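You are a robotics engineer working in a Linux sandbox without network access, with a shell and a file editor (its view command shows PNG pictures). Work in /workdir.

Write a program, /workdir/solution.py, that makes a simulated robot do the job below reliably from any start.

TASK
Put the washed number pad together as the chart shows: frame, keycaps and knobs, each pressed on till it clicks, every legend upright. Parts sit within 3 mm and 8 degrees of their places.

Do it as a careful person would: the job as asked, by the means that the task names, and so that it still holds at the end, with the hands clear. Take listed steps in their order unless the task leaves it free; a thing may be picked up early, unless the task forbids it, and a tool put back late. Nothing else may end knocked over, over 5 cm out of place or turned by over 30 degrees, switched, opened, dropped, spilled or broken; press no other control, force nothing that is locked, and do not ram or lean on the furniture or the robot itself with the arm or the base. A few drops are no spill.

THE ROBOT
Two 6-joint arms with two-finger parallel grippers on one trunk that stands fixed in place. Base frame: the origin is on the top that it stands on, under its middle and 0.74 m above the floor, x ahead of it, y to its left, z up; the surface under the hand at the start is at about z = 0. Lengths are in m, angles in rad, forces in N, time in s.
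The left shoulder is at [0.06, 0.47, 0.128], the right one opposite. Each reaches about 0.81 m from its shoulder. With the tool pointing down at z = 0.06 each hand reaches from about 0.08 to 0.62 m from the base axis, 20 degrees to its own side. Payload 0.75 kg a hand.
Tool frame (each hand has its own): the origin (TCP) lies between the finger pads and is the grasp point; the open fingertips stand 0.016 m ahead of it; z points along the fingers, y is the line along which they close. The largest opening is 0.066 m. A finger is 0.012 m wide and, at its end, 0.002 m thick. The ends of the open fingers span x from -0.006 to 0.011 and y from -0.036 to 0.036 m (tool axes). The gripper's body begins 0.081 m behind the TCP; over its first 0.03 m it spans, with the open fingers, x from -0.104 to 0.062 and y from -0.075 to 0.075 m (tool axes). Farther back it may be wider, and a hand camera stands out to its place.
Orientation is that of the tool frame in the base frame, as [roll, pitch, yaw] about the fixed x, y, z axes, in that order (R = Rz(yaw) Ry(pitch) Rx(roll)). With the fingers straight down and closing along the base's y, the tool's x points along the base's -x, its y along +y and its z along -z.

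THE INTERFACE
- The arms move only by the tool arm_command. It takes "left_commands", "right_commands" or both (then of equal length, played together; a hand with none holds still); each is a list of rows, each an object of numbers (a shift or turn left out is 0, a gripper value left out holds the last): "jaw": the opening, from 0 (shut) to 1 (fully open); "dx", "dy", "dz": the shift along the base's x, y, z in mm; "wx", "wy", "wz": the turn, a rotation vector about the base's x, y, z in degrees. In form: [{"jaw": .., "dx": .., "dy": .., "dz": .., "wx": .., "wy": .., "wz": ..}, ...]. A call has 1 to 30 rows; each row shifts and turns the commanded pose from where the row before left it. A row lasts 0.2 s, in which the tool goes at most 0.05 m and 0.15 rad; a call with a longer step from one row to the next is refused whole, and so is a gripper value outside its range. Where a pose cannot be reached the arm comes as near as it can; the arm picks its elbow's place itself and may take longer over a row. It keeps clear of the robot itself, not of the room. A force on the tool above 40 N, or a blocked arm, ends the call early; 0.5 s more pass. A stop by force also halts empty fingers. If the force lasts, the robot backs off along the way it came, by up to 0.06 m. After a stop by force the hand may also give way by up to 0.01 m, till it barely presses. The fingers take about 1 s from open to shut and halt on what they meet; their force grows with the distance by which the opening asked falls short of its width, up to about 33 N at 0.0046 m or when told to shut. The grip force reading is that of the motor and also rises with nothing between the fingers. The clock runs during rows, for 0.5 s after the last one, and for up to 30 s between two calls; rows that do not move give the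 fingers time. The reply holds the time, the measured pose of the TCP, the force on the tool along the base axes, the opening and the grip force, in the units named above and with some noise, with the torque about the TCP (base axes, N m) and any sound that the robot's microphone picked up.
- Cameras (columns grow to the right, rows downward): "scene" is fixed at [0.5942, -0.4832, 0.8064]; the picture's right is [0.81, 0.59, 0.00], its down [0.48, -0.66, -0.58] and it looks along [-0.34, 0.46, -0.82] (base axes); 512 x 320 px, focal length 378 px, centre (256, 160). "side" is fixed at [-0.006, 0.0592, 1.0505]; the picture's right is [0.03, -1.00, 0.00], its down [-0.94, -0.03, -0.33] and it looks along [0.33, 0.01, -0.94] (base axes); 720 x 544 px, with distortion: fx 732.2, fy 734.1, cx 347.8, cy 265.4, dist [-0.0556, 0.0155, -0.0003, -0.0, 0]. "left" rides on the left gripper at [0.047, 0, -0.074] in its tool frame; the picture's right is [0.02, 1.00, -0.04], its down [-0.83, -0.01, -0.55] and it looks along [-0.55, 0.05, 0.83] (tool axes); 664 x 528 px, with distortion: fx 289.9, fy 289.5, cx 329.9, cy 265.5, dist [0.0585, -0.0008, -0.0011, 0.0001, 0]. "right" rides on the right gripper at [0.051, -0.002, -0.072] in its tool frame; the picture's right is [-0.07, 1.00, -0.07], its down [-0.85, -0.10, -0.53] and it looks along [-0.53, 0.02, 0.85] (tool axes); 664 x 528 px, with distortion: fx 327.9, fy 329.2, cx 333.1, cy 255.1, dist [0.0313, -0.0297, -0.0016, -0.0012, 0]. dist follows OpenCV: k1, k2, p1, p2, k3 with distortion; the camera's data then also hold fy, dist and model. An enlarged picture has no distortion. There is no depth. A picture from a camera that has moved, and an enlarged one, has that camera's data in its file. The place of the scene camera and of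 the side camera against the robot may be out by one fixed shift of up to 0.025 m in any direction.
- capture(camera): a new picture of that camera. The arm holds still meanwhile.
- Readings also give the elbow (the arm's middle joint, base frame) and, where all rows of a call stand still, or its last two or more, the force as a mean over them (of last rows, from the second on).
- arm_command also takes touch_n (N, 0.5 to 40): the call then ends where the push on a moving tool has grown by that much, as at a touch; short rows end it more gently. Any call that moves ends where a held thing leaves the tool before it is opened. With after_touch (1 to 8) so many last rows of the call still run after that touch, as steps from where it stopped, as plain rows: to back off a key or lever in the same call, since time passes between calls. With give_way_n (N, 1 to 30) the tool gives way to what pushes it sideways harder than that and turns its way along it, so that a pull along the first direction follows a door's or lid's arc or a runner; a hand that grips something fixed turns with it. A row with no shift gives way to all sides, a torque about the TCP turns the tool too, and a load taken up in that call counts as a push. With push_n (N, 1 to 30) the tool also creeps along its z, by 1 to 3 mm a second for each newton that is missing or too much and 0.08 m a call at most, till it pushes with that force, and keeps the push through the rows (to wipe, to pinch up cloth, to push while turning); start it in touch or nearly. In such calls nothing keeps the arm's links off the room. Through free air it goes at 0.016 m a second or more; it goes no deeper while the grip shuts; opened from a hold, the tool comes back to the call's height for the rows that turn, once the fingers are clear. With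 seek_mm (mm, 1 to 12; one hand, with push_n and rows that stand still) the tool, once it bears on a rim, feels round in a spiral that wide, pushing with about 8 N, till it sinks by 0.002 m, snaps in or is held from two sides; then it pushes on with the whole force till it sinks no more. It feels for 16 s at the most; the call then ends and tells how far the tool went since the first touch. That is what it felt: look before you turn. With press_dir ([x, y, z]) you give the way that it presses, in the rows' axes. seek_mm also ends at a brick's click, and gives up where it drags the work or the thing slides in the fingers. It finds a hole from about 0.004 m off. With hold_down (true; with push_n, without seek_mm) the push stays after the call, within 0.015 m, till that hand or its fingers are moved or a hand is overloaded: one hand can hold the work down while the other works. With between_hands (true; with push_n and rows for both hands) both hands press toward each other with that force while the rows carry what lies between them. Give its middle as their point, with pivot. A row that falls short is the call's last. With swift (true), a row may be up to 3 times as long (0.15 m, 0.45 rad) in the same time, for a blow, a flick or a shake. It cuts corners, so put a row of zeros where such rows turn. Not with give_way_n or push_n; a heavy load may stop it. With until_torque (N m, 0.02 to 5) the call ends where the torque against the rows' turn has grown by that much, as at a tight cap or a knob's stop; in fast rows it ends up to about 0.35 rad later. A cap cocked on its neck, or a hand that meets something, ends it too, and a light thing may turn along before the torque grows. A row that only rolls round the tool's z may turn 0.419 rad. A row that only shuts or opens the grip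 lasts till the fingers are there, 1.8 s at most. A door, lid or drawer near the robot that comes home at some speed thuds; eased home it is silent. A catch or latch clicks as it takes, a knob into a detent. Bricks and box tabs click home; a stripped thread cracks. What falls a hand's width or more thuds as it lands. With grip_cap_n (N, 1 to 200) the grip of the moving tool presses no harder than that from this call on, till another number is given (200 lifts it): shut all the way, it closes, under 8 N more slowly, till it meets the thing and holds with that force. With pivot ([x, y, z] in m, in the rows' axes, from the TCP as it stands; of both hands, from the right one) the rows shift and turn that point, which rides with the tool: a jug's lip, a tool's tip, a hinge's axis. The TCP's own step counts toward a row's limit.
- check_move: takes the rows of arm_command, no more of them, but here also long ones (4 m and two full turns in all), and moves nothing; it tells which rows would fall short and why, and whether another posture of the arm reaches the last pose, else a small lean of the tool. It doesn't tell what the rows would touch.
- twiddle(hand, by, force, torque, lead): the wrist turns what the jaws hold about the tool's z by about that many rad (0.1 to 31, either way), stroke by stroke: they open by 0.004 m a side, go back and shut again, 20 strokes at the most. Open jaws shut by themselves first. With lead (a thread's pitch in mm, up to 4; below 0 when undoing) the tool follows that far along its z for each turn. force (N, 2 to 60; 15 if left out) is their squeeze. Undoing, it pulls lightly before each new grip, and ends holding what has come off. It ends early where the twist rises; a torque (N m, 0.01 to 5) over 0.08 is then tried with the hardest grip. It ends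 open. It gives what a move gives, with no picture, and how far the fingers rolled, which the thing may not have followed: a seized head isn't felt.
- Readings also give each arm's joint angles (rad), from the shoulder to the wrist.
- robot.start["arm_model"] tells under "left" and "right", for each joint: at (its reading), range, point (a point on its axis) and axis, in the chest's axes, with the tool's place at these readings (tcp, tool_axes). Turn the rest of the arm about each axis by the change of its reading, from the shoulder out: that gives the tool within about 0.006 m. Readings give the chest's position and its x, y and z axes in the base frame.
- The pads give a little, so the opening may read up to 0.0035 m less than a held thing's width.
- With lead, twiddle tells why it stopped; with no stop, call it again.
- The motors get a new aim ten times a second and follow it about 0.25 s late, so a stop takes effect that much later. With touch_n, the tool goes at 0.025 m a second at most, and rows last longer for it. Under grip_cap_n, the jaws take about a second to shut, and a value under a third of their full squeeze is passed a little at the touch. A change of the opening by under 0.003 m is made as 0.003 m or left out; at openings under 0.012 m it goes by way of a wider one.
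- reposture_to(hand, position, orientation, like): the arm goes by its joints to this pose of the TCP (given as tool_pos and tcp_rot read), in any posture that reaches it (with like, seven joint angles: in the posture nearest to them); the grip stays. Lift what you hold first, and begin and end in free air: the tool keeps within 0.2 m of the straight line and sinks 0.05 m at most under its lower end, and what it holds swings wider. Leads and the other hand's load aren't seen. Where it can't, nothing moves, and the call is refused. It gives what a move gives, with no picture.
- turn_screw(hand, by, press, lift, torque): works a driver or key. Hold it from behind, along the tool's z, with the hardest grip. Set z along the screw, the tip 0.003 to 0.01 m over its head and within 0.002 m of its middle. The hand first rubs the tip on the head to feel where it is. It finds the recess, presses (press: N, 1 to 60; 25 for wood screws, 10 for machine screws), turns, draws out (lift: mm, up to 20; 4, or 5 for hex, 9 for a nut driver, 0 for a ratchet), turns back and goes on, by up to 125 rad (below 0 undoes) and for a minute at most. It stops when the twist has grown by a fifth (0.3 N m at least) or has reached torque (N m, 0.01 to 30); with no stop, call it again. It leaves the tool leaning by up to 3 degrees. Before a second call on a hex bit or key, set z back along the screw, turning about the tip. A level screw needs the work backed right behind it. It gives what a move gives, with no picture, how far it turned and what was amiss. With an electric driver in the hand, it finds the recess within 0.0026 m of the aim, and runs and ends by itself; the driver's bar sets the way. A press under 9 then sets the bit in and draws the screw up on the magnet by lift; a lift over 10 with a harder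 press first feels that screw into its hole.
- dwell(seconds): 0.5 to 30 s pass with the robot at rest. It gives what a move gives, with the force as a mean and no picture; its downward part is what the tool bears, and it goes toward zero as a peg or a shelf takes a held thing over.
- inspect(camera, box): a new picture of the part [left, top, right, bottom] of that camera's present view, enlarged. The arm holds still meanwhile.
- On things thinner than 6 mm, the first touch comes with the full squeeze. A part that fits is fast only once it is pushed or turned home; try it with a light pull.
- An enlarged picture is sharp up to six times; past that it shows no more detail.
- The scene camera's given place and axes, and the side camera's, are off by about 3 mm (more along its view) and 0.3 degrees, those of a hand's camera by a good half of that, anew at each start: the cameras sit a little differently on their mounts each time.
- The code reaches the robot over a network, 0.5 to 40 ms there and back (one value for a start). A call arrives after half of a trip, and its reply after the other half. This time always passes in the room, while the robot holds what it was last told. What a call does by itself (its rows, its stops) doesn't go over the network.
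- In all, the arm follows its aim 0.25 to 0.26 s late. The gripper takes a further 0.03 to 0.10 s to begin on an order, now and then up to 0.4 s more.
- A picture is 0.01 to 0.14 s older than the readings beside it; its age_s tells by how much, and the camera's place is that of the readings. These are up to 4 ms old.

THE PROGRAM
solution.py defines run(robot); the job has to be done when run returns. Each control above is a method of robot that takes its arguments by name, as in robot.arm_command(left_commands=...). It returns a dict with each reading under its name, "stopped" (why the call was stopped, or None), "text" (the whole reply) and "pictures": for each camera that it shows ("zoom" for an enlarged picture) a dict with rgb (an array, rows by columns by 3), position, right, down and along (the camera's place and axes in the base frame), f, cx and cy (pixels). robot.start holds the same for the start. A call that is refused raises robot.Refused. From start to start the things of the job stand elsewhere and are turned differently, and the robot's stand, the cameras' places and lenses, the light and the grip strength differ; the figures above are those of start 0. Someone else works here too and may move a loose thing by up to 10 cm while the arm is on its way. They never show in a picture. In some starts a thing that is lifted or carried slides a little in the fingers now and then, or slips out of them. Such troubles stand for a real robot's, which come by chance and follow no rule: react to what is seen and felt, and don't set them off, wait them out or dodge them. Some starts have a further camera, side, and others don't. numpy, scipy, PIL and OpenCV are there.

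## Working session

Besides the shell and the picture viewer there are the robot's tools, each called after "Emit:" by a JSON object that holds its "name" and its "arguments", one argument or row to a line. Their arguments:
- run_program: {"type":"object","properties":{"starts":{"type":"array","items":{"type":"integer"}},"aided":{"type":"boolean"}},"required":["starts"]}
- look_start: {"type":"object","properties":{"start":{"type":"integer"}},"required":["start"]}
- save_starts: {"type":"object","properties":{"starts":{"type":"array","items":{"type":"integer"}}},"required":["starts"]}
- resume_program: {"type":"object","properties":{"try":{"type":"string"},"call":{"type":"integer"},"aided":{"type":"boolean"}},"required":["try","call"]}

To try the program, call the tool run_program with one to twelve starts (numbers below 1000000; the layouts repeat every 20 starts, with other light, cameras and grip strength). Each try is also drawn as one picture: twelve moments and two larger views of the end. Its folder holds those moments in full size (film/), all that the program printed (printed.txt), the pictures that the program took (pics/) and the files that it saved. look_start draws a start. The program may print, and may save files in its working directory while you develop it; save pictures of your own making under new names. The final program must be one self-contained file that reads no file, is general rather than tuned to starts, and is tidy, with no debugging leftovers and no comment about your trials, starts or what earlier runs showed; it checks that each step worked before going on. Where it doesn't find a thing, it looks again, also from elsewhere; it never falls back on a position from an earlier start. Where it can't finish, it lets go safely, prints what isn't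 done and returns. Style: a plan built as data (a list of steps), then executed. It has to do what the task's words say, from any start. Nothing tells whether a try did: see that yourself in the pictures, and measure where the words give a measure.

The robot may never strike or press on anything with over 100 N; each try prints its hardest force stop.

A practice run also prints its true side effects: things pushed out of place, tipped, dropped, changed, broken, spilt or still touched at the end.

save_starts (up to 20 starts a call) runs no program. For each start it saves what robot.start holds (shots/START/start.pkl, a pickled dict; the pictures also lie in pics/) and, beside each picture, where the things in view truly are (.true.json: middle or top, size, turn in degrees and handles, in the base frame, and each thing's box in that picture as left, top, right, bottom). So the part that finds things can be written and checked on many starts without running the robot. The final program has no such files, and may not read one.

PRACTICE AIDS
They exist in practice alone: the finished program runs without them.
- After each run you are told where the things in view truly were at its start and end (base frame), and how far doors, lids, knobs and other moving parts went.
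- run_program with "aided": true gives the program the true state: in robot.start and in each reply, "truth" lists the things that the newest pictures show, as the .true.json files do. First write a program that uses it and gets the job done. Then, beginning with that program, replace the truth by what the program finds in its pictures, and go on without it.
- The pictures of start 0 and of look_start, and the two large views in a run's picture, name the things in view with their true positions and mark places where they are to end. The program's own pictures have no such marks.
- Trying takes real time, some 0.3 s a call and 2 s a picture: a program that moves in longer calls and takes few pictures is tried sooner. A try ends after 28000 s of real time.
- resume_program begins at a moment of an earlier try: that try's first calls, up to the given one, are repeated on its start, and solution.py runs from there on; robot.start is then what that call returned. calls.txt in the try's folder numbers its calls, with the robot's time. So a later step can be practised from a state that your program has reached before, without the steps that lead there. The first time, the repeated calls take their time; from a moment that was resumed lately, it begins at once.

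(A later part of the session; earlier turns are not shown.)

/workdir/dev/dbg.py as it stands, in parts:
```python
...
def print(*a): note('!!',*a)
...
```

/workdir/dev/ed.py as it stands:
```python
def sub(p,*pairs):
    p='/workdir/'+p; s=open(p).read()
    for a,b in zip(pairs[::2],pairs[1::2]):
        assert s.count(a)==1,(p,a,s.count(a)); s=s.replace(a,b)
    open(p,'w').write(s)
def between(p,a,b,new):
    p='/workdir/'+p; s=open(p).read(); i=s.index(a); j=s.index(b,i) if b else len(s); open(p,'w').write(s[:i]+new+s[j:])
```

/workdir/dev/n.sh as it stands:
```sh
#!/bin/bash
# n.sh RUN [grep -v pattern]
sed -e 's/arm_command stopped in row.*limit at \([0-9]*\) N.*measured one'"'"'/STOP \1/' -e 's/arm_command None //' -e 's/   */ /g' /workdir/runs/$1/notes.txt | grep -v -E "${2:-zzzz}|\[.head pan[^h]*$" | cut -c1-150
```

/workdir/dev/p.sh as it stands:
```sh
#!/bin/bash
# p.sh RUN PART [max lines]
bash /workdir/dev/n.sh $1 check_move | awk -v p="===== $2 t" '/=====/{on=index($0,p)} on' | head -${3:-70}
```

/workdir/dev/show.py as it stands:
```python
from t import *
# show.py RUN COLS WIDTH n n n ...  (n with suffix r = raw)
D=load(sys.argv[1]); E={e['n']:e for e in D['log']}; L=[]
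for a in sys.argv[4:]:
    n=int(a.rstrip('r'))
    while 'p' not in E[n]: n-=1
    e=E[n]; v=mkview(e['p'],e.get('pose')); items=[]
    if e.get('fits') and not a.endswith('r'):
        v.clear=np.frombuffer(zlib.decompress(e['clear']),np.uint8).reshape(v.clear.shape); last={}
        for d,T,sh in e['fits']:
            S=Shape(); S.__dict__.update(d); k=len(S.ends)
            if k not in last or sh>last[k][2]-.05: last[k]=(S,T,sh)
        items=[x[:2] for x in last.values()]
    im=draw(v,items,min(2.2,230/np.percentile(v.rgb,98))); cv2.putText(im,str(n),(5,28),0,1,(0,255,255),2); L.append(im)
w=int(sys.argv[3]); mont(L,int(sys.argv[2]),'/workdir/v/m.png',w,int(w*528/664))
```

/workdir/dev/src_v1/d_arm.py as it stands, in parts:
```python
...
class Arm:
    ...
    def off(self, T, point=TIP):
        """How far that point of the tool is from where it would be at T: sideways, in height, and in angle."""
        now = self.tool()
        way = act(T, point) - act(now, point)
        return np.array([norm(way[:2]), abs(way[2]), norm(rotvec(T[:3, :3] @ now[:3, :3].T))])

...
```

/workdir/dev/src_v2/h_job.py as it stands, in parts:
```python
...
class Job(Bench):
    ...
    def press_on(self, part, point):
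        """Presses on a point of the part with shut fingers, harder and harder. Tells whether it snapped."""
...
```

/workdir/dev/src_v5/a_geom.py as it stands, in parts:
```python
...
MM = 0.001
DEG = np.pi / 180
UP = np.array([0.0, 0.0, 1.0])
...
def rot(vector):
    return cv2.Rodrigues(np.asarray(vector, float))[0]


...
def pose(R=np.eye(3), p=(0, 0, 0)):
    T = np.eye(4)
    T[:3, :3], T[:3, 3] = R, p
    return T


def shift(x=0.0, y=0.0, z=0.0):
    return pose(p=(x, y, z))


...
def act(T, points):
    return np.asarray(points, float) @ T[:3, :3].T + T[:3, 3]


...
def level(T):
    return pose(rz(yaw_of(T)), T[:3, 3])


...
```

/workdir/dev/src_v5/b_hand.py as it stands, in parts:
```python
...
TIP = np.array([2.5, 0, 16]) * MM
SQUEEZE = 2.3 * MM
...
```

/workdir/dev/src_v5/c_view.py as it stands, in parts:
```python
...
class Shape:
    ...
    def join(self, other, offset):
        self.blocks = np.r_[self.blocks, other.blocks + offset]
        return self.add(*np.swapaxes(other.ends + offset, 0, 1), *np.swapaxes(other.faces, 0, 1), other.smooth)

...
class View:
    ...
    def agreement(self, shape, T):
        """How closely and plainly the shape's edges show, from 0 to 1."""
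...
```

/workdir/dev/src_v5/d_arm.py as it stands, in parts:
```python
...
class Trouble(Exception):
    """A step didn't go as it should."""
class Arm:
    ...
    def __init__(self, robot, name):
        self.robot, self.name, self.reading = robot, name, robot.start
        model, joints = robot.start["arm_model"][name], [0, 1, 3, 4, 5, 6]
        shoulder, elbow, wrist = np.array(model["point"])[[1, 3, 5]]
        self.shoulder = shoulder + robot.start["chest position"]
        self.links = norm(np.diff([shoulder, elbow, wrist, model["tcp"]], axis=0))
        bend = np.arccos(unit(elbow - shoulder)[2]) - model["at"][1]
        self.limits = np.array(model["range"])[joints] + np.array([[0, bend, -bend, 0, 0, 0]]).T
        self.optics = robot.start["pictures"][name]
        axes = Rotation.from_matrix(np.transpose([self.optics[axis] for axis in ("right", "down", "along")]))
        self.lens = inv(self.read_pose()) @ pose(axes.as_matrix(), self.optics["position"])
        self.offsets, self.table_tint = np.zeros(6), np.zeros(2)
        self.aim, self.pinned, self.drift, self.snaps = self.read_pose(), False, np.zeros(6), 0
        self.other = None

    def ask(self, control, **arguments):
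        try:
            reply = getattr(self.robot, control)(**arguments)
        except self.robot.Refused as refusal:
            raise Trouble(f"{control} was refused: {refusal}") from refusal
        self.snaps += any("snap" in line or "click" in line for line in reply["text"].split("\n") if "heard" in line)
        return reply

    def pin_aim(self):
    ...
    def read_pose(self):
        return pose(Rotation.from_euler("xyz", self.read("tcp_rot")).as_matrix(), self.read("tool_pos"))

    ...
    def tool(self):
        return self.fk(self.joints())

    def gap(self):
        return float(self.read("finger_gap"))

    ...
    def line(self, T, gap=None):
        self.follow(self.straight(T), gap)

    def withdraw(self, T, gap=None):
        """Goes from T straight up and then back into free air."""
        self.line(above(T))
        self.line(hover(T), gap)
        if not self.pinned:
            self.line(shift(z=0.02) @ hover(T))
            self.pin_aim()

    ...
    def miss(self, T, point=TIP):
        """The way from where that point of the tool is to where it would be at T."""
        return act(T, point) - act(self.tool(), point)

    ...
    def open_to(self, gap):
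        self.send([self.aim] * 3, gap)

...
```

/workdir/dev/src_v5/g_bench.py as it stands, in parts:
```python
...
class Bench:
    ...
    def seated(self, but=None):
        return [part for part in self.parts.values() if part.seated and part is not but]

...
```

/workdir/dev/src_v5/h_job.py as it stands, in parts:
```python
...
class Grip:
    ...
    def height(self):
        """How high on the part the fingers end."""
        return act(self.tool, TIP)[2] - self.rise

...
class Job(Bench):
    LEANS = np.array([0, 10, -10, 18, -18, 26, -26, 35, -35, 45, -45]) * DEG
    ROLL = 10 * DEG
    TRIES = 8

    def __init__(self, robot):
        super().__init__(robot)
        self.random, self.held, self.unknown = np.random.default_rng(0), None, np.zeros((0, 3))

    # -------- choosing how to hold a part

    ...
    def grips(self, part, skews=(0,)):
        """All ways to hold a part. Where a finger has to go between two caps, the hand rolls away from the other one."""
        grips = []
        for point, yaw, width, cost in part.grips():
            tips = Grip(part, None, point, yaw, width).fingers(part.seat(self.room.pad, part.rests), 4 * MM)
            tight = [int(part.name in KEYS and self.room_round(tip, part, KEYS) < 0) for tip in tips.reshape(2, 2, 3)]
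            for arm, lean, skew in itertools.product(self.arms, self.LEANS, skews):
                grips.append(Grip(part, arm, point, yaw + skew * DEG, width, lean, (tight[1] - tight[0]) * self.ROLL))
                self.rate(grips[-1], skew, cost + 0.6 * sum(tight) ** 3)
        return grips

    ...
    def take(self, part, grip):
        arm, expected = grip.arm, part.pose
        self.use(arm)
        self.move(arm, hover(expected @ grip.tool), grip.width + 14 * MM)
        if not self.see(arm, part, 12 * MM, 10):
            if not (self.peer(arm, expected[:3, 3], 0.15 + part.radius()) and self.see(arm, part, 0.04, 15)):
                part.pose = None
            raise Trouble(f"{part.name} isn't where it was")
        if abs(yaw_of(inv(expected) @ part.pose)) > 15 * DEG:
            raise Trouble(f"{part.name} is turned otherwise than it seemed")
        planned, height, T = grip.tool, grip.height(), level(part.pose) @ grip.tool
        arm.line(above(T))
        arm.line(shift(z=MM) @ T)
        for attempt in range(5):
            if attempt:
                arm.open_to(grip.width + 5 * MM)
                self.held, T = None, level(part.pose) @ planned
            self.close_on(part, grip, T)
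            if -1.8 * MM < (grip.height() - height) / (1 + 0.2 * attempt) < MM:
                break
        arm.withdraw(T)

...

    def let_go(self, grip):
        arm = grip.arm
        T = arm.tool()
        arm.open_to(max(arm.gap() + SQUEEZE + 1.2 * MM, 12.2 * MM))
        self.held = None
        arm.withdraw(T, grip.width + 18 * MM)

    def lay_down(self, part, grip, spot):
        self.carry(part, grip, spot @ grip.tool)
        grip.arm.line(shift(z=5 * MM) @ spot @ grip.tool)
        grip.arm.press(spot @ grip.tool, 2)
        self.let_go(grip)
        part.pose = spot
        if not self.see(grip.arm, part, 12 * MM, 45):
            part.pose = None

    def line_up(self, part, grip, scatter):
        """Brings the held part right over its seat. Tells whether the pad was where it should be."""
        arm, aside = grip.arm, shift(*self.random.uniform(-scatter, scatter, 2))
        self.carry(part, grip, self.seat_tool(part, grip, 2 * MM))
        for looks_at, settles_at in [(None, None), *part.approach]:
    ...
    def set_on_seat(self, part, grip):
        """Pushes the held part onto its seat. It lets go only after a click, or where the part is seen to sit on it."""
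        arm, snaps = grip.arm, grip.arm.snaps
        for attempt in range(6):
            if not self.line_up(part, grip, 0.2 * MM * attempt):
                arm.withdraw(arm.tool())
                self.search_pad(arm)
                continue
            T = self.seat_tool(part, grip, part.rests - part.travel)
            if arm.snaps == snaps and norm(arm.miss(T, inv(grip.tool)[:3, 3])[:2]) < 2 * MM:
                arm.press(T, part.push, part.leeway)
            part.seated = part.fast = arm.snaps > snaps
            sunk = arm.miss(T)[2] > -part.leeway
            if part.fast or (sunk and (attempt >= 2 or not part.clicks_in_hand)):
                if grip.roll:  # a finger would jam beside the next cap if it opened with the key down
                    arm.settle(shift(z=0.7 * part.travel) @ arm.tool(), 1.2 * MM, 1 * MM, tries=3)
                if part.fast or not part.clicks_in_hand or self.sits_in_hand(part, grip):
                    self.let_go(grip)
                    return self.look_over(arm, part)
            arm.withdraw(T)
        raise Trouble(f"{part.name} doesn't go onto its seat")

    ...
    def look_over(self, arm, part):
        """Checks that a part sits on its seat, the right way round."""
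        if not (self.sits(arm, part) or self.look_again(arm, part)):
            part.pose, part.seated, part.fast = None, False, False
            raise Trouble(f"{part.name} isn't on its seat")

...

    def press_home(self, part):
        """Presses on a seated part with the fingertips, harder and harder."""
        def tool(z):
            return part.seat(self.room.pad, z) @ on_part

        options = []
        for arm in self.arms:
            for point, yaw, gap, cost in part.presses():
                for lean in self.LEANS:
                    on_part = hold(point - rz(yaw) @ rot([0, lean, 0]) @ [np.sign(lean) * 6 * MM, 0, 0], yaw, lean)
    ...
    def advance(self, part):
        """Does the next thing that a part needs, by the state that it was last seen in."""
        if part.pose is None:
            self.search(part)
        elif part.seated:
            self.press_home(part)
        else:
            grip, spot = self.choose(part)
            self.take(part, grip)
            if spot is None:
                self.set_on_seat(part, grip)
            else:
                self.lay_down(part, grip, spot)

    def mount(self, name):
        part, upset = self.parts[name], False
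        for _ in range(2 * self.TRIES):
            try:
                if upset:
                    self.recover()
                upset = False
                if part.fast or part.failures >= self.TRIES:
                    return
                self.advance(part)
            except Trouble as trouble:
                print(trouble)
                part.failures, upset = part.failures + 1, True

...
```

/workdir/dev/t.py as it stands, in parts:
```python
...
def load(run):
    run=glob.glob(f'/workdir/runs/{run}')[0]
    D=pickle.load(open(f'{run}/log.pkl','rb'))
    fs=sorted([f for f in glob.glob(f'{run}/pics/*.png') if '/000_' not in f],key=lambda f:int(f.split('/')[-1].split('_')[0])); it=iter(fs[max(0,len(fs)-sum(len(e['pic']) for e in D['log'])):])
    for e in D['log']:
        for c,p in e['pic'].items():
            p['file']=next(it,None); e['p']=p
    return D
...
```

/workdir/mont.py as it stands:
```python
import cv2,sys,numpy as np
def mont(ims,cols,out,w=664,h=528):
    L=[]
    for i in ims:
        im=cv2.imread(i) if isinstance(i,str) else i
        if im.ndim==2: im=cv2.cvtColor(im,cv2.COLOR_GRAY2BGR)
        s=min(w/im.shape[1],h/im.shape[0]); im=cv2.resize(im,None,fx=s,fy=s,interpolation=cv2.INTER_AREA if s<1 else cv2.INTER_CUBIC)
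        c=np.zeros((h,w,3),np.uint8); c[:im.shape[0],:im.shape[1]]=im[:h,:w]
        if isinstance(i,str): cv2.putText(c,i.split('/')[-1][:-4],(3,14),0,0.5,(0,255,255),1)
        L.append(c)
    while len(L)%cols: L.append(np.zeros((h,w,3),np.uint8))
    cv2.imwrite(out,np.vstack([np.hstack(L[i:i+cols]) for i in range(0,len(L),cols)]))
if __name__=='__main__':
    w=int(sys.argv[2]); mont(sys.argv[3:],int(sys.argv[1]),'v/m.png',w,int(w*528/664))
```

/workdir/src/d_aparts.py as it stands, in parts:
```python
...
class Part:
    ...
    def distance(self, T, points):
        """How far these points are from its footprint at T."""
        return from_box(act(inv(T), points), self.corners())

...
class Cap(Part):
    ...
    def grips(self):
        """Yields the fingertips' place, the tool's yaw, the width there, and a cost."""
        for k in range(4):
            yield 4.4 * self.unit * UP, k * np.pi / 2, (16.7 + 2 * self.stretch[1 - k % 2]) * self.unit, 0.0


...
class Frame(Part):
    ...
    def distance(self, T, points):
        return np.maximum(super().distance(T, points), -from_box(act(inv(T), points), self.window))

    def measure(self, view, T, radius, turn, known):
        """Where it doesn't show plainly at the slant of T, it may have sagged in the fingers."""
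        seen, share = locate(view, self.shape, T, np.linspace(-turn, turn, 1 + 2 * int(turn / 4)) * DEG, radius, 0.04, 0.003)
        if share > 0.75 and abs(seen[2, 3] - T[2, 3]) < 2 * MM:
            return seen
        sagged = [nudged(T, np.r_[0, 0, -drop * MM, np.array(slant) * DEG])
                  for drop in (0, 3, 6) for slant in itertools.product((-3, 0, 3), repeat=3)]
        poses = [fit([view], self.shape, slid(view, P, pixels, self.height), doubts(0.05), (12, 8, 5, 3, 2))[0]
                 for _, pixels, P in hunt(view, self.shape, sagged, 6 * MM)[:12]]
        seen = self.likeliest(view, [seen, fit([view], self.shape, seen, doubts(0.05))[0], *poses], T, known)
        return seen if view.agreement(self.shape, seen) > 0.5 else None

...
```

```bash
cd /workdir/dev && PYTHONPATH=. python3 - <<'EOF'
from ed import *
sub('src/d_aparts.py','return seen if view.agreement(self.shape, seen) > 0.5 else None','return seen if max(share, view.agreement(self.shape, seen)) > 0.55 else None',
'yield 4.4 * self.unit * UP','yield 4.6 * self.unit * UP')
sub('src/d_arm.py','''self.aim, self.pinned, self.drift, self.snaps = self.read_pose(), False, np.zeros(6), 0
        self.other = None''','''self.aim, self.pinned, self.drift = self.read_pose(), False, np.zeros(6)
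        self.snaps, self.pops, self.other = 0, [], None''',
'''        self.snaps += any("snap" in line or "click" in line for line in reply["text"].split("\\n") if "heard" in line)
''','''        heard = " ".join(line for line in reply["text"].split("\\n") if "heard" in line)
        self.snaps += "snap" in heard or "click" in heard
        self.pops += [act(self.tool(), TIP)] * heard.count("pop")
''',
'''    def ask(self, control, **arguments):
''','''    def ask(self, control, **arguments):
        """Calls the robot. Counts the snaps of parts that go home, and notes where one pops off."""
''')
sub('src/h_job.py','ROLL = 10 * DEG','ROLL = 5 * DEG','cost + 0.6 * sum(tight) ** 3','cost + 1.2 * sum(tight) ** 3',
'if -1.8 * MM < (grip.height() - height) / (1 + 0.2 * attempt) < MM:','if -1.3 * MM < (grip.height() - height) / (1 + 0.2 * attempt) < 0.8 * MM:',
'''planned, height, T = grip.tool, grip.height(), level(part.pose) @ grip.tool''','''planned, height, T = grip.tool, grip.height(), shift(z=0.5 * MM) @ level(part.pose) @ grip.tool''',
'''                if grip.roll:  # a finger would jam beside the next cap if it opened with the key down''','''                if part.travel:  # with the key down, an opening finger would jam against the frame or the next cap''')
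between('src/h_job.py','    def let_go(self, grip):','    def lay_down(','''    def let_go(self, grip):
        """Opens just enough and lifts gently. A finger between two caps is rolled clear, and rocked if it sticks."""
        arm, T = grip.arm, grip.arm.tool()
        free_side = np.array([0, -np.sign(grip.roll), 0])
        pivot = TIP + free_side * grip.width / 2

        def swung(rock):
            return T @ pose(rot([-1.4 * grip.roll, rock, 0]), pivot + 0.8 * MM * free_side) @ shift(*-pivot)

        arm.open_to(max(arm.gap() + SQUEEZE + 1.2 * MM, 12.2 * MM))
        self.held = None
        if grip.roll:
            arm.line(swung(0))
        for rock in np.array([0, 6, -6, 8, -8]) * DEG:
            arm.line(shift(z=6 * MM) @ swung(rock))
            if arm.miss(swung(rock))[2] < -3 * MM:
                break
        arm.withdraw(swung(0), grip.width + 18 * MM)

''')
sub('src/h_job.py','''    def press_home(self, part):
        """Presses on a seated part with the fingertips, harder and harder."""''','''    def press_on(self, part):
        """Presses on a seated part with the fingertips, harder and harder. Tells whether it clicked."""''',
'''        part.fast = arm.snaps > snaps
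        self.look_over(arm, part)
        if not part.fast:
            raise Trouble(f"{part.name} didn't click")
''','''        part.fast |= arm.snaps > snaps
        self.look_over(arm, part)
        return arm.snaps > snaps

    def mend(self, arm):
        """A pop tells that a part has come loose: presses on those nearest to it till one clicks again."""
        place = arm.pops.pop()
        suspects = sorted(self.seated(), key=lambda part: part.distance(part.pose, place))[:5]
        for part in suspects:
            self.look_over(arm, part)
        any(self.press_on(part) for part in suspects)
''',
'''            self.press_home(part)
''','''            if not self.press_on(part):
                raise Trouble(f"{part.name} didn't click")
''',
'''                upset = False
''','''                upset = False
                for arm in self.arms:
                    while arm.pops:
                        self.mend(arm)
''')
EOF
grep -n "press_home" ../src/*.py dbg.py; cd /workdir; bash mk.sh dev/x8.py; cat dev/x8.py
```

```text
Job.TRIES=4
_search=Job.search
def search(s,p):
    try: _search(s,p)
    except Trouble: raise RuntimeError('lost '+p.name)
Job.search=search
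```

Emit:
{"name": "run_program", "arguments": {
  "starts": [20,26,22,33,34,35,36,37]
}}

```text
start 20: the program ran to its end; ended at 1519 s after 1280 calls; force stops 0; side effects: none; picture: runs/025_start20/film.png
truly, at the start (base frame, m): number pad middle [0.43, 0.009, 0.019], turned -7.0 degrees; top frame middle [0.482, 0.345, 0.004], turned -153.0 degrees; num lock keycap middle [0.47, -0.195, 0.006], turned -10.0 degrees; divide keycap middle [0.313, 0.26, 0.006], turned 16.0 degrees; times keycap middle [0.332, -0.15, 0.006], turned -154.0 degrees; minus keycap middle [0.211, -0.18, 0.006], turned 72.0 degrees; seven keycap middle [0.422, -0.269, 0.006], turned -101.0 degrees; eight keycap middle [0.274, -0.046, 0.006], turned 155.0 degrees; nine keycap middle [0.323, 0.206, 0.006], turned 76.0 degrees; plus keycap middle [0.432, -0.133, 0.006], turned -164.0 degrees; four keycap middle [0.135, 0.372, 0.006], turned -36.0 degrees; five keycap middle [0.426, -0.311, 0.006], turned 9.0 degrees; six keycap middle [0.099, -0.069, 0.006], turned 157.0 degrees; one keycap middle [0.16, -0.241, 0.006], turned -111.0 degrees; two keycap middle [0.273, 0.105, 0.006], turned -130.0 degrees; three keycap middle [0.316, 0.139, 0.006], turned 134.0 degrees
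truly, at the end (base frame, m): number pad middle [0.427, 0.015, 0.019], turned -8.0 degrees; top frame middle [0.427, 0.015, 0.026], turned -8.0 degrees; num lock keycap middle [0.402, 0.044, 0.034], turned 173.0 degrees; divide keycap middle [0.421, 0.042, 0.034], turned 172.0 degrees; times keycap middle [0.44, 0.039, 0.034], turned 172.0 degrees; minus keycap middle [0.458, 0.037, 0.034], turned 172.0 degrees; seven keycap middle [0.4, 0.026, 0.034], turned 173.0 degrees; eight keycap middle [0.418, 0.023, 0.034], turned 172.0 degrees; nine keycap middle [0.437, 0.021, 0.034], turned 172.0 degrees; plus keycap middle [0.454, 0.009, 0.034], turned 172.0 degrees; four keycap middle [0.397, 0.007, 0.034], turned 173.0 degrees; five keycap middle [0.416, 0.005, 0.034], turned 173.0 degrees; six keycap middle [0.435, 0.002, 0.034], turned 173.0 degrees; one keycap middle [0.395, -0.012, 0.034], turned 173.0 degrees; two keycap middle [0.414, -0.014, 0.034], turned 173.0 degrees; three keycap middle [0.432, -0.016, 0.034], turned 172.0 degrees
not fast []

start 26: the program ran to its end; ended at 1273 s after 991 calls; force stops 0; side effects: none; picture: runs/025_start26/film.png
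truly, at the start (base frame, m): number pad middle [0.37, 0.016, 0.018], turned -78.0 degrees; top frame middle [0.431, 0.198, 0.002], turned 125.0 degrees; num lock keycap middle [0.357, 0.354, 0.005], turned -135.0 degrees; divide keycap middle [0.27, 0.197, 0.005], turned -151.0 degrees; times keycap middle [0.457, -0.05, 0.005], turned -49.0 degrees; minus keycap middle [0.44, -0.217, 0.005], turned -69.0 degrees; seven keycap middle [0.209, 0.003, 0.005], turned -120.0 degrees; eight keycap middle [0.246, -0.066, 0.005], turned -163.0 degrees; nine keycap middle [0.317, -0.114, 0.005], turned -61.0 degrees; plus keycap middle [0.282, -0.334, 0.005], turned -43.0 degrees; four keycap middle [0.215, 0.275, 0.005], turned -56.0 degrees; five keycap middle [0.115, 0.28, 0.005], turned -9.0 degrees; six keycap middle [0.394, -0.106, 0.005], turned -93.0 degrees; one keycap middle [0.325, 0.139, 0.005], turned 138.0 degrees; two keycap middle [0.082, 0.202, 0.005], turned 161.0 degrees; three keycap middle [0.414, -0.174, 0.005], turned -121.0 degrees
truly, at the end (base frame, m): number pad middle [0.368, 0.024, 0.018], turned -79.0 degrees; top frame middle [0.368, 0.024, 0.025], turned -79.0 degrees; num lock keycap middle [0.389, 0.057, 0.033], turned 100.0 degrees; divide keycap middle [0.392, 0.038, 0.033], turned 100.0 degrees; times keycap middle [0.396, 0.019, 0.033], turned 101.0 degrees; minus keycap middle [0.399, 0.0, 0.033], turned 101.0 degrees; seven keycap middle [0.37, 0.053, 0.033], turned 101.0 degrees; eight keycap middle [0.373, 0.035, 0.033], turned 100.0 degrees; nine keycap middle [0.377, 0.016, 0.033], turned 101.0 degrees; plus keycap middle [0.371, -0.005, 0.033], turned 102.0 degrees; four keycap middle [0.351, 0.05, 0.033], turned 101.0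 degrees; five keycap middle [0.354, 0.031, 0.033], turned 101.0 degrees; six keycap middle [0.358, 0.012, 0.033], turned 101.0 degrees; one keycap middle [0.332, 0.046, 0.033], turned 100.0 degrees; two keycap middle [0.335, 0.028, 0.033], turned 101.0 degrees; three keycap middle [0.339, 0.009, 0.033], turned 101.0 degrees
not fast []

start 22: the program ran to its end; ended at 1545 s after 1467 calls; force stops 3, the hardest at 40 N; side effects: none; picture: runs/025_start22/film.png
truly, at the start (base frame, m): number pad middle [0.286, 0.012, 0.014], turned -98.0 degrees; top frame middle [0.316, 0.204, -0.001], turned -90.0 degrees; num lock keycap middle [0.203, -0.305, 0.001], turned 77.0 degrees; divide keycap middle [0.268, 0.091, 0.001], turned -104.0 degrees; times keycap middle [0.377, -0.023, 0.001], turned 168.0 degrees; minus keycap middle [0.254, -0.211, 0.001], turned -48.0 degrees; seven keycap middle [0.128, 0.08, 0.001], turned 42.0 degrees; eight keycap middle [0.183, -0.069, 0.001], turned 166.0 degrees; nine keycap middle [0.223, 0.099, 0.001], turned -131.0 degrees; plus keycap middle [0.152, -0.338, 0.001], turned -137.0 degrees; four keycap middle [0.108, -0.196, 0.001], turned 61.0 degrees; five keycap middle [0.249, -0.16, 0.001], turned 61.0 degrees; six keycap middle [0.047, 0.321, 0.001], turned -150.0 degrees; one keycap middle [0.075, -0.036, 0.001], turned -141.0 degrees; two keycap middle [0.312, -0.124, 0.001], turned 20.0 degrees; three keycap middle [0.234, 0.378, 0.001], turned 15.0 degrees
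truly, at the end (base frame, m): number pad middle [0.287, 0.019, 0.014], turned -99.0 degrees; top frame middle [0.287, 0.019, 0.02], turned -99.0 degrees; num lock keycap middle [0.315, 0.042, 0.028], turned 81.0 degrees; divide keycap middle [0.312, 0.024, 0.028], turned 81.0 degrees; times keycap middle [0.309, 0.006, 0.028], turned 81.0 degrees; minus keycap middle [0.307, -0.011, 0.028], turned 82.0 degrees; seven keycap middle [0.297, 0.044, 0.028], turned 81.0 degrees; eight keycap middle [0.294, 0.027, 0.028], turned 82.0 degrees; nine keycap middle [0.292, 0.009, 0.028], turned 82.0 degrees; plus keycap middle [0.28, -0.007, 0.028], turned 82.0 degrees; four keycap middle [0.28, 0.047, 0.028], turned 82.0 degrees; five keycap middle [0.277, 0.029, 0.028], turned 82.0 degrees; six keycap middle [0.274, 0.012, 0.028], turned 81.0 degrees; one keycap middle [0.262, 0.049, 0.028], turned 82.0 degrees; two keycap middle [0.259, 0.032, 0.028], turned 82.0 degrees; three keycap middle [0.257, 0.014, 0.028], turned 81.0 degrees
not fast []

start 33: the program ran to its end; ended at 1201 s after 1006 calls; force stops 1, the hardest at 40 N; side effects: none; picture: runs/025_start33/film.png
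truly, at the start (base frame, m): number pad middle [0.265, 0.095, 0.018], turned 67.0 degrees; top frame middle [0.397, 0.302, 0.003], turned -2.0 degrees; num lock keycap middle [0.335, 0.419, 0.005], turned 154.0 degrees; divide keycap middle [0.201, -0.228, 0.005], turned -102.0 degrees; times keycap middle [0.243, -0.063, 0.005], turned 101.0 degrees; minus keycap middle [0.335, -0.241, 0.005], turned -167.0 degrees; seven keycap middle [0.028, -0.139, 0.005], turned 55.0 degrees; nine keycap middle [0.429, 0.098, 0.005], turned 86.0 degrees; plus keycap middle [0.233, 0.212, 0.005], turned 16.0 degrees; four keycap middle [0.145, 0.241, 0.005], turned -79.0 degrees; five keycap middle [0.344, -0.102, 0.005], turned -23.0 degrees; six keycap middle [0.057, 0.204, 0.005], turned 35.0 degrees; one keycap middle [0.18, -0.1, 0.005], turned -132.0 degrees; two keycap middle [0.401, -0.072, 0.005], turned -43.0 degrees; three keycap middle [0.409, 0.153, 0.005], turned 78.0 degrees; enter keycap middle [0.337, -0.316, 0.005], turned 0.0 degrees
truly, at the end (base frame, m): number pad middle [0.262, 0.093, 0.018], turned 68.0 degrees; top frame middle [0.262, 0.093, 0.024], turned 68.0 degrees; num lock keycap middle [0.228, 0.077, 0.033], turned -112.0 degrees; divide keycap middle [0.235, 0.094, 0.033], turned -113.0 degrees; times keycap middle [0.242, 0.111, 0.033], turned -112.0 degrees; minus keycap middle [0.249, 0.128, 0.033], turned -113.0 degrees; seven keycap middle [0.245, 0.07, 0.033], turned -112.0 degrees; eight keycap middle [0.252, 0.087, 0.033], turned -111.0 degrees; nine keycap middle [0.259, 0.104, 0.033], turned -112.0 degrees; plus keycap middle [0.274, 0.118, 0.033], turned -112.0 degrees; four keycap middle [0.262, 0.063, 0.033], turned -112.0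 degrees; five keycap middle [0.269, 0.08, 0.033], turned -112.0 degrees; six keycap middle [0.276, 0.097, 0.033], turned -112.0 degrees; one keycap middle [0.279, 0.056, 0.033], turned -112.0 degrees; two keycap middle [0.286, 0.073, 0.033], turned -112.0 degrees; three keycap middle [0.293, 0.09, 0.033], turned -112.0 degrees
not fast []

start 34: the program ran to its end; ended at 1693 s after 1607 calls; force stops 0; side effects: none; picture: runs/025_start34/film.png
truly, at the start (base frame, m): number pad middle [0.072, 0.191, 0.012], turned -68.0 degrees; top frame middle [0.35, 0.226, -0.003], turned 10.0 degrees; num lock keycap middle [0.274, -0.099, -0.001], turned -105.0 degrees; divide keycap middle [0.166, -0.343, -0.001], turned 135.0 degrees; times keycap middle [0.089, 0.346, -0.001], turned -34.0 degrees; minus keycap middle [0.261, 0.068, -0.001], turned 24.0 degrees; seven keycap middle [0.262, -0.043, -0.001], turned -84.0 degrees; eight keycap middle [0.101, -0.183, -0.001], turned 149.0 degrees; nine keycap middle [0.242, -0.257, -0.001], turned -74.0 degrees; plus keycap middle [0.03, -0.101, -0.001], turned 125.0 degrees; four keycap middle [0.406, -0.229, -0.001], turned -30.0 degrees; five keycap middle [0.269, -0.17, -0.001], turned 108.0 degrees; six keycap middle [0.195, 0.133, -0.001], turned 139.0 degrees; one keycap middle [0.187, -0.192, -0.001], turned -68.0 degrees; two keycap middle [0.188, 0.226, -0.001], turned 22.0 degrees; three keycap middle [0.456, -0.282, -0.001], turned 37.0 degrees
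truly, at the end (base frame, m): number pad middle [0.074, 0.2, 0.012], turned -68.0 degrees; top frame middle [0.074, 0.2, 0.019], turned -68.0 degrees; num lock keycap middle [0.087, 0.236, 0.027], turned 112.0 degrees; divide keycap middle [0.095, 0.219, 0.027], turned 112.0 degrees; times keycap middle [0.102, 0.201, 0.027], turned 112.0 degrees; minus keycap middle [0.109, 0.184, 0.027], turned 112.0 degrees; seven keycap middle [0.07, 0.229, 0.027], turned 112.0 degrees; eight keycap middle [0.077, 0.212, 0.027], turned 111.0 degrees; nine keycap middle [0.084, 0.194, 0.027], turned 112.0 degrees; plus keycap middle [0.083, 0.173, 0.027], turned 112.0 degrees; four keycap middle [0.052, 0.222, 0.027], turned 112.0 degrees; five keycap middle [0.059, 0.204, 0.027], turned 112.0 degrees; six keycap middle [0.067, 0.187, 0.027], turned 112.0 degrees; one keycap middle [0.035, 0.215, 0.027], turned 112.0 degrees; two keycap middle [0.042, 0.197, 0.027], turned 112.0 degrees; three keycap middle [0.049, 0.18, 0.027], turned 112.0 degrees
not fast []

start 35: the program ran to its end; ended at 1176 s after 980 calls; force stops 2, the hardest at 43 N; side effects: none; picture: runs/025_start35/film.png
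truly, at the start (base frame, m): number pad middle [0.323, 0.046, 0.011], turned -11.0 degrees; top frame middle [0.372, 0.18, -0.004], turned -98.0 degrees; num lock keycap middle [0.388, -0.098, -0.001], turned 135.0 degrees; divide keycap middle [0.297, -0.303, -0.001], turned -94.0 degrees; times keycap middle [0.438, 0.055, -0.001], turned -143.0 degrees; minus keycap middle [0.242, -0.102, -0.001], turned 4.0 degrees; seven keycap middle [0.324, -0.239, -0.001], turned -158.0 degrees; eight keycap middle [0.219, 0.018, -0.001], turned -136.0 degrees; nine keycap middle [0.46, 0.303, -0.001], turned 139.0 degrees; plus keycap middle [0.154, -0.264, -0.001], turned 17.0 degrees; four keycap middle [0.172, 0.172, -0.001], turned 98.0 degrees; five keycap middle [0.486, 0.19, -0.001], turned -78.0 degrees; six keycap middle [0.223, 0.117, -0.001], turned 171.0 degrees; one keycap middle [0.385, 0.435, -0.001], turned -101.0 degrees; two keycap middle [0.341, -0.332, -0.001], turned -4.0 degrees; three keycap middle [0.168, -0.004, -0.001], turned 83.0 degrees
truly, at the end (base frame, m): number pad middle [0.318, 0.051, 0.011], turned -9.0 degrees; top frame middle [0.318, 0.051, 0.017], turned -9.0 degrees; num lock keycap middle [0.295, 0.079, 0.025], turned 172.0 degrees; divide keycap middle [0.313, 0.076, 0.025], turned 171.0 degrees; times keycap middle [0.33, 0.073, 0.025], turned 171.0 degrees; minus keycap middle [0.348, 0.071, 0.025], turned 171.0 degrees; seven keycap middle [0.292, 0.061, 0.025], turned 171.0 degrees; eight keycap middle [0.31, 0.058, 0.025], turned 171.0 degrees; nine keycap middle [0.328, 0.056, 0.025], turned 171.0 degrees; plus keycap middle [0.344, 0.044, 0.025], turned 171.0 degrees; four keycap middle [0.29, 0.044, 0.025],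 turned 172.0 degrees; five keycap middle [0.307, 0.041, 0.025], turned 171.0 degrees; six keycap middle [0.325, 0.038, 0.025], turned 171.0 degrees; one keycap middle [0.287, 0.026, 0.025], turned 171.0 degrees; two keycap middle [0.304, 0.023, 0.025], turned 171.0 degrees; three keycap middle [0.322, 0.02, 0.025], turned 172.0 degrees
not fast []

start 36: the program ran to its end; ended at 1432 s after 1300 calls; force stops 0; side effects: none; picture: runs/025_start36/film.png
truly, at the start (base frame, m): number pad middle [0.254, -0.015, 0.011], turned -96.0 degrees; top frame middle [0.243, 0.157, -0.004], turned 87.0 degrees; num lock keycap middle [0.163, 0.073, -0.002], turned 122.0 degrees; divide keycap middle [0.083, -0.344, -0.002], turned 168.0 degrees; times keycap middle [0.185, 0.304, -0.002], turned -167.0 degrees; minus keycap middle [0.072, -0.254, -0.002], turned 10.0 degrees; seven keycap middle [0.164, -0.285, -0.002], turned 15.0 degrees; eight keycap middle [0.011, 0.078, -0.002], turned -177.0 degrees; nine keycap middle [0.287, -0.208, -0.002], turned -71.0 degrees; plus keycap middle [0.343, 0.128, -0.002], turned -3.0 degrees; four keycap middle [0.284, -0.161, -0.002], turned -69.0 degrees; five keycap middle [0.295, -0.328, -0.002], turned 112.0 degrees; six keycap middle [0.222, -0.242, -0.002], turned -64.0 degrees; one keycap middle [0.169, -0.213, -0.002], turned 131.0 degrees; two keycap middle [0.151, -0.154, -0.002], turned 70.0 degrees; three keycap middle [0.004, -0.174, -0.002], turned -54.0 degrees
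truly, at the end (base frame, m): number pad middle [0.254, -0.011, 0.011], turned -92.0 degrees; top frame middle [0.254, -0.011, 0.017], turned -92.0 degrees; num lock keycap middle [0.279, 0.015, 0.025], turned 88.0 degrees; divide keycap middle [0.279, -0.003, 0.025], turned 88.0 degrees; times keycap middle [0.278, -0.021, 0.025], turned 88.0 degrees; minus keycap middle [0.277, -0.039, 0.025], turned 88.0 degrees; seven keycap middle [0.261, 0.016, 0.025], turned 88.0 degrees; eight keycap middle [0.261, -0.002, 0.025], turned 88.0 degrees; nine keycap middle [0.26, -0.02, 0.025], turned 88.0 degrees; plus keycap middle [0.251, -0.038, 0.025], turned 88.0 degrees; four keycap middle [0.244, 0.016, 0.025], turned 87.0 degrees; five keycap middle [0.243, -0.002, 0.025], turned 89.0 degrees; six keycap middle [0.242, -0.02, 0.025], turned 88.0 degrees; one keycap middle [0.226, 0.017, 0.025], turned 88.0 degrees; two keycap middle [0.225, -0.001, 0.025], turned 88.0 degrees; three keycap middle [0.224, -0.019, 0.025], turned 89.0 degrees
not fast []

start 37: the program ran to its end; ended at 550 s after 511 calls; force stops 0; side effects: none; picture: runs/025_start37/film.png
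truly, at the start (base frame, m): number pad middle [0.355, -0.02, 0.01], turned 83.0 degrees; top frame middle [0.257, 0.216, -0.005], turned -180.0 degrees; num lock keycap middle [0.371, 0.293, -0.003], turned 110.0 degrees; divide keycap middle [0.23, -0.33, -0.003], turned -45.0 degrees; times keycap middle [0.331, -0.12, -0.003], turned 97.0 degrees; minus keycap middle [0.245, -0.009, -0.003], turned 128.0 degrees; seven keycap middle [0.142, -0.024, -0.003], turned -127.0 degrees; eight keycap middle [0.257, -0.424, -0.003], turned 53.0 degrees; nine keycap middle [0.086, -0.07, -0.003], turned -42.0 degrees; plus keycap middle [0.358, -0.169, -0.003], turned -15.0 degrees; four keycap middle [0.176, 0.003, -0.003], turned 30.0 degrees; five keycap middle [0.141, -0.3, -0.003], turned -126.0 degrees; six keycap middle [0.386, 0.186, -0.003], turned -166.0 degrees; one keycap middle [0.142, 0.212, -0.003], turned -41.0 degrees; two keycap middle [0.365, -0.33, -0.003], turned -16.0 degrees; three keycap middle [0.392, 0.366, -0.003], turned 66.0 degrees
truly, at the end (base frame, m): number pad middle [0.354, -0.022, 0.01], turned 83.0 degrees; top frame middle [0.354, -0.022, 0.016], turned 83.0 degrees; num lock keycap middle [0.326, -0.046, 0.024], turned -97.0 degrees; divide keycap middle [0.328, -0.028, 0.024], turned -96.0 degrees; times keycap middle [0.331, -0.01, 0.024], turned -97.0 degrees; minus keycap middle [0.245, -0.009, -0.003], turned 128.0 degrees; seven keycap middle [0.344, -0.048, 0.024], turned -96.0 degrees; eight keycap middle [0.346, -0.03, 0.024], turned -97.0 degrees; nine keycap middle [0.239, -0.067, -0.001], turned -15.0 degrees; plus keycap middle [0.358, -0.169, -0.003], turned -15.0 degrees; four keycap middle [0.176, 0.003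, -0.003], turned 30.0 degrees; five keycap middle [0.141, -0.3, -0.003], turned -126.0 degrees; six keycap middle [0.386, 0.186, -0.003], turned -166.0 degrees; one keycap middle [0.142, 0.212, -0.003], turned -41.0 degrees; two keycap middle [0.365, -0.33, -0.003], turned -16.0 degrees; three keycap middle [0.392, 0.366, -0.003], turned 66.0 degrees
not fast ['9', '4', '5', '6', '1', '2', '3', '0', 'Del', '-', '+', 'Enter', 'left knob', 'right knob']
```

```bash
cd /workdir/dev && for s in 20 26 22 33 34 35 36 37; do echo "-- $s"; bash n.sh 025_start$s | grep -E '!!|STOP|left the tool|pop|thud' | head -14 | cut -c1-120; done; bash p.sh 025_start37 9 60
```

```text
-- 20
[532] !! the left arm stopped: out of reach
[797] !! Del isn't where it was
[1280] !! The number pad is together.
-- 26
[991] !! The number pad is together.
-- 22
[175] !! Num isn't where it was
[548] STOP 40]
[571] STOP 40]
[591] STOP 40]
[1467] !! The number pad is together.
-- 33
[836] STOP 40]
[1006] !! The number pad is together.
-- 34
[712] !! 4 isn't where it was
[1273] !! the right arm has no free way
[1328] !! the left arm has no free way
[1607] !! The number pad is together.
-- 35
[329] STOP 43]
[801] STOP 40]
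[980] !! The number pad is together.
-- 36
[1300] !! The number pad is together.
-- 37
[372] arm_command stopped in row 5 (right hand): the held thing left the tool; the commanded pose is now the measured on
[372] !! the right arm stopped: stopped in row 5 (right hand): the held thing left the tool; the commanded pose is now t
[511] !! Not done: 9, 4, 5, 6, 1, 2, 3, 0, Del, -, +, Enter, left knob, right knob
[511] !! ):
[351] ===== 9 t 73.30
[352] choose right at [88.1 -64.5 -8.0] pt [0.0 0.0 4.4] lean 0 cost 3.29 1.90 None
[356] see True [-0.4 2.1 -0.5 -0.3 0.1 0.1] share 1.00
[362] settle [-0.9 0.4 -1.2] -> [0.8 -0.3 -0.0] [0.4 0.3 -0.2] 2
[364] gap 0.00 14.70
[365] see True [0.1 0.5 0.2 -0.2 -0.3 -0.3] share 0.93
[365] held [1.5 -0.5 4.7] roll -5.33
[372] arm_command stopped in row 5 (right hand): the held thing left the tool; the commanded pose is now the measured one ['stopped in row 5 (right ha
[372] !! the right arm stopped: stopped in row 5 (right hand): the held thing left the tool; the commanded pose is now the measured one
[441] stock missing ['9'] s 0.95
[508] stock missing ['9'] s 0.95
[511] !! Not done: 9, 4, 5, 6, 1, 2, 3, 0, Del, -, +, Enter, left knob, right knob
[511] Traceback (most recent call last):
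 File "solution.py", line 1728, in search
 try: _search(s,p)
 ~~~~~~~^^^^^
 File "solution.py", line 1284, in search
 raise Trouble(f"{part.name} isn't to be seen")
<run_path>.Trouble: 9 isn't to be seen

During handling of the above exception, another exception occurred:

Traceback (most recent call last):
 File "solution.py", line 1768, in run
 try: _run(SPY)
 ~~~~^^^^^
 File "solution.py", line 1720, in run
 getattr(job, step)(*arguments)
 ~~~~~~~~~~~~~~~~~~^^^^^^^^^^^^
 File "solution.py", line 1788, in g
 r=f(self,*a,**k)
 File "solution.py", line 1671, in mount
 self.advance(part)
 ~~~~~~~~~~~~^^^^^^
 File "solution.py", line 1647, in advance
 self.search(part)
 ~~~~~~~~~~~^^^^^^
 File "solution.py", line 1729, in search
 except Trouble: raise RuntimeError('lost '+p.name)
 ^^^^^^^^^^^^^^^^^^^^^^^^^^^^^^^^^^
RuntimeError: lost 9

[511] !! ):
 File "solution.py", line 1768, in run
 try: _run(SPY)
 ~~~~^^^^^
 File "solution.py", line 1720, in run
 getattr(job, step)(*arguments)
 ~~~~~~~~~~~~~~~~~~^^^^^^^^^^^^
 File "solution.py", line 1788, in g
 r=f(self,*a,**k)
 File "solution.py", line 1671, in mount
 self.advance(part)
 ~~~~~~~~~~~~^^^^^^
 File "solution.py", line 1647, in advance
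 self.search(part)
 ~~~~~~~~~~~^^^^^^
 File "solution.py", line 1729, in search
 except Trouble: raise RuntimeError('lost '+p.name)
 ^^^^^^^^^^^^^^^^^^^^^^^^^^^^^^^^^^
```

```bash
cd /workdir/dev && cat s6.py; python3 s6.py 025_start20 025_start22 025_start34 025_start36 | cut -c1-1500
```

```text
import sys,re,numpy as np
vec=lambda l:np.array(re.findall(r'\[([-0-9. ]+)\]',l)[1].split(),float)
for run in sys.argv[1:]:
    print(run)
    for t in open(f'/workdir/runs/{run}/notes.txt').read().split('=====')[1:]:
        name=t.split(' t ')[0].strip(); L=t.split('\n'); out=''; last=None
        if len(L)<4 or name=='check': continue
        for l in L:
            if 'choose' in l: out+=' '+l.split()[2][0]+l.split('lean')[1].split()[0]+('' if l.endswith('None') else 'R')
            if 'gap 0.00' in l: last=None
            if '  held' in l:
                v=vec(l)
                if last is None: out+=' h%.1f'%v[2]
                elif abs(v-last).max()>.65: out+=' (%.1f %.1f %.1f)'%tuple(v-last)
                last=v
            if 'pressed' in l: out+=' P'
            if 'heard: snap' in l: out+=' snap'
            if 'heard' in l and 'snap' not in l: out+=' '+l.split('heard')[1][:20]
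            if '!!' in l: out+=' !'+l.split('!!')[1][:25]
            if 'passed its limit' in l: out+=' STOP'
        pads=[vec(l) for l in L if ' pad True' in l]; d=np.sum(pads,0) if pads else np.zeros(6)
        print('%-5s'%name[:5],out,'PAD %.0f'%np.hypot(*d[:2]) if np.hypot(*d[:2])>4 else '')
025_start20
frame  l0 h-0.1 snap P 
Num    r-18 h4.7 snap P 
/      l0 h3.9 snap P 
x      r0R h3.8 P l-10 h4.1 snap P 
7      r10 h5.0 P P snap P 
8      l10 h5.5 snap P 
9      l10 h4.0 snap P 
4      l35R h6.8 P l0 h3.6 snap P ! the left arm stopped: ou 
5      r0 h4.8 snap P 
6      r18 h5.4 snap P 
1      r0 h3.8 snap P 
2      r10 h2.9 h5.1 P snap P 
3      r18 h3.6 h6.1 snap P 
0      r0 h4.2 snap P 
Del    l0R ! Del isn't where it was l0R h5.3 P r0 h4.8 snap P 
-      r0R h3.6 P l-10 h5.3 snap P 
+      r-18 h5.7 snap P 
Enter  l0R h4.3 P r0 h4.8 snap P 
left   r0R h2.4 h4.9 P l0 h5.6 P snap P 
right  l0 h4.8 P snap P 
right  ! The number pad is togeth 
025_start22
frame  l0 h1.6 P snap P 
Num    r0 ! Num isn't where it was r18R h6.1 P r0 h3.8 snap P 
/      l0 h3.4 (-0.3 0.0 -0.7) snap P 
x      r0 h4.8 snap P 
7      l0 h4.3 snap P 
8      l0 h3.5 STOP P STOP P (-0.5 0.1 -0.7) STOP P snap P 
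9      l0 h4.1 snap P 
4      r0 h3.6 snap P 
5      r0 h5.0 snap P (0.0 0.0 0.7) 
6      l18 h5.6 snap P 
1      r35R h7.1 P l0 h3.8 P snap P 
2      r0 h4.1 snap P 
3      l0 h4.6 (-0.4 0.0 1.2) P P P snap P 
0      r0 h4.6 snap P 
Del    l0 h5.7 h4.3 snap P 
-      r0 h5.0 snap P 
+      r18 h4.5 (-0.1 0.1 1.2) (0.1 0.0 -1.3) P (-0.1 0.6 1.1) snap P 
Enter  l0 h3.6 P snap P 
left   r0 h5.5 h5.1 P P snap P 
right  r0 h3.0 h5.5 P snap P 
right  ! The number pad is togeth 
025_start34
frame  l0 h2.2 h0.6 (0.0 0.0 1.8) P snap P 
Num    l10 h6.1 snap P 
/      r10R h5.8 P l0 h4.4 snap P 
x      l35R h7.7 h6.4 P l0 h3.6 (0.5 0.0 -0.9) snap P (0.7 -0.1 -0.9) 
7      l0 h4.4 (0.0 0.1 5.8) snap P 
8      r0R h3.6 P l0 h5.9 h4.6 snap P 
9      r0R h3.9 P l0 h4.7 snap P 
4      r0R h4.9 P l0 ! 4 isn't where it was l0 h5.0 snap P 
5      r0R h3.9 P l0 h3.8 snap P 
6      l0 h4.4 snap P 
1      r0R h4.9 P l0 h4.8 snap P 
2      l0 h3.9 snap P 
3      r0R h4.8 P l0 h4.3 snap P 
0      l18R h5.3 P l0 h4.8 snap P 
Del    l0 h4.8 snap P 
-      l0 h3.9 (0.4 0.0 -1.1) snap P (-0.2 0.0 0.8) 
+      r18 h5.7 ! the right arm has no fre P l0 h3.8 ! the left arm has no free P l0 h3.2 h5.0 snap P 
Enter  l0 h4.4 snap P 
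left   l0 h5.5 P snap P 
right  l0 h6.5 h5.2 P snap P 
right  ! The number pad is togeth 
025_start36
frame  l0 h0.7 P snap P 
Num    l0 h3.4 snap P 
/      r26R h5.7 P r0 h5.3 h5.7 h4.5 (0.7 0.0 1.6) snap P 
x      l0 h2.9 h5.0 snap P 
7      r0 h3.5 snap P 
8      l45R h6.8 P l0 h5.5 h5.1 snap P 
9      r0 h4.3 snap P 
4      r0 h4.4 snap P 
5      r0 h5.3 h4.3 snap P 
6      r0 h3.1 snap P 
1      r0 h4.9 snap P 
2      r0 h4.4 snap P 
3      r0 h5.1 snap P 
0      l0 h4.6 snap P 
Del    l0 h4.6 snap P 
-      r0 h4.7 snap P (-1.4 -0.1 2.2) 
+      l0 h6.2 h3.9 (0.4 0.2 -1.0) snap P 
Enter  l0 h3.0 h4.9 snap P 
left   r35R h10.0 h8.2 h7.7 P l0 h6.3 h2.9 h4.5 (-0.4 0.3 0.7) P snap P 
right  r0 h2.6 h4.5 P snap P 
right  ! The number pad is togeth 
```

```bash
cd /workdir/dev && grep -l "left the tool" ../runs/*/notes.txt | while read f; do echo "$(echo $f | cut -d/ -f3): $(grep -E 'left the tool' $f | cut -c1-45 | tr '\n' ' ')"; done; python3 d1.py 025_start37 right 360 376 | cut -c1-170; python3 - <<'EOF'
from t import *
D=load('025_start37')
for e in D['log'][363:376]:
    r=e['read']; print(e['n'],e['name'],r.get('t'),r.get('right_tool_pos'),r.get('right_finger_gap'),len(e['args'].get('right_commands',[])))
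EOF
python3 show.py 025_start37 3 500 356r 365
```

```text
018_start27: [191]    arm_command stopped in row 8 (right  [191] !! the right arm stopped: stopped in ro 
018_start32: [558]    arm_command stopped in row 25 (right [558] !! the right arm stopped: stopped in ro 
025_start37: [372]    arm_command stopped in row 5 (right  [372] !! the right arm stopped: stopped in ro 
 360  6 [34 91] dq [ -0.06   0.99   1.11  -0.45  -2.37] lag [  0.05  -0.12   0.04   0.11  -0.28   0.19] Fz 5 z 12
 362  5 [35 90] dq [  0.25   0.47  -0.49   0.00   0.41] lag [  0.21  -0.15  -0.80   0.14   0.18   0.15] Fz 1 z 11
 364  4 [35 90] dq [  0.09   0.16  -0.28  -0.05   0.24] lag [  0.13  -0.31  -0.51   0.19  -0.06   0.03] Fz 1 z 11
 367  6 [33 90] dq [ -0.34  -1.69  -0.06   0.29   1.34] lag [ -0.09  -2.29  -0.84   0.18   0.39   0.16] Fz -8 z 24
 369  6 [31 88] dq [ -0.20  -1.55  -1.23   0.17   2.56] lag [  0.03  -2.29  -0.93  -0.01   0.70   0.57] Fz -9 z 41
 373  6 [38 66] dq [ -0.03  -2.05  -1.87  -0.12   2.66] lag [  0.07  -1.34  -0.51   0.08   0.34   0.18] Fz -7 z 99
 374  5 [38 64] dq [ -0.01   0.02  -1.97   0.02   2.84] lag [ -0.01   0.15  -0.17   0.04   0.15  -0.04] Fz -4 z 109
 375  6 [38 61] dq [ -0.03  -0.36  -2.58  -0.00   2.74] lag [ -0.02  -1.94   0.23   0.02   0.16   0.01] Fz -7 z 125
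364 arm_command 430.0 [0.091, -0.0706, 0.0114] 0.0147 3
365 inspect None None None 0
366 check_move None None None 5
367 arm_command 432.3 [0.0923, -0.0717, 0.0239] 0.0147 5
368 check_move None None None 5
369 arm_command 433.8 [0.0932, -0.0704, 0.0407] 0.0147 5
370 check_move None None None 10
371 check_move None None None 11
372 arm_command 435.9 [0.1973, -0.0262, 0.0723] 0.0 11
373 arm_command 437.4 [0.1983, -0.025, 0.0986] 0.0 5
374 arm_command 438.7 [0.198, -0.0257, 0.1087] 0.0 4
375 arm_command 440.3 [0.1988, -0.0239, 0.125] 0.0 5
376 reposture_to 441.0 [0.1988, -0.0241, 0.1249] 0.0 0
```

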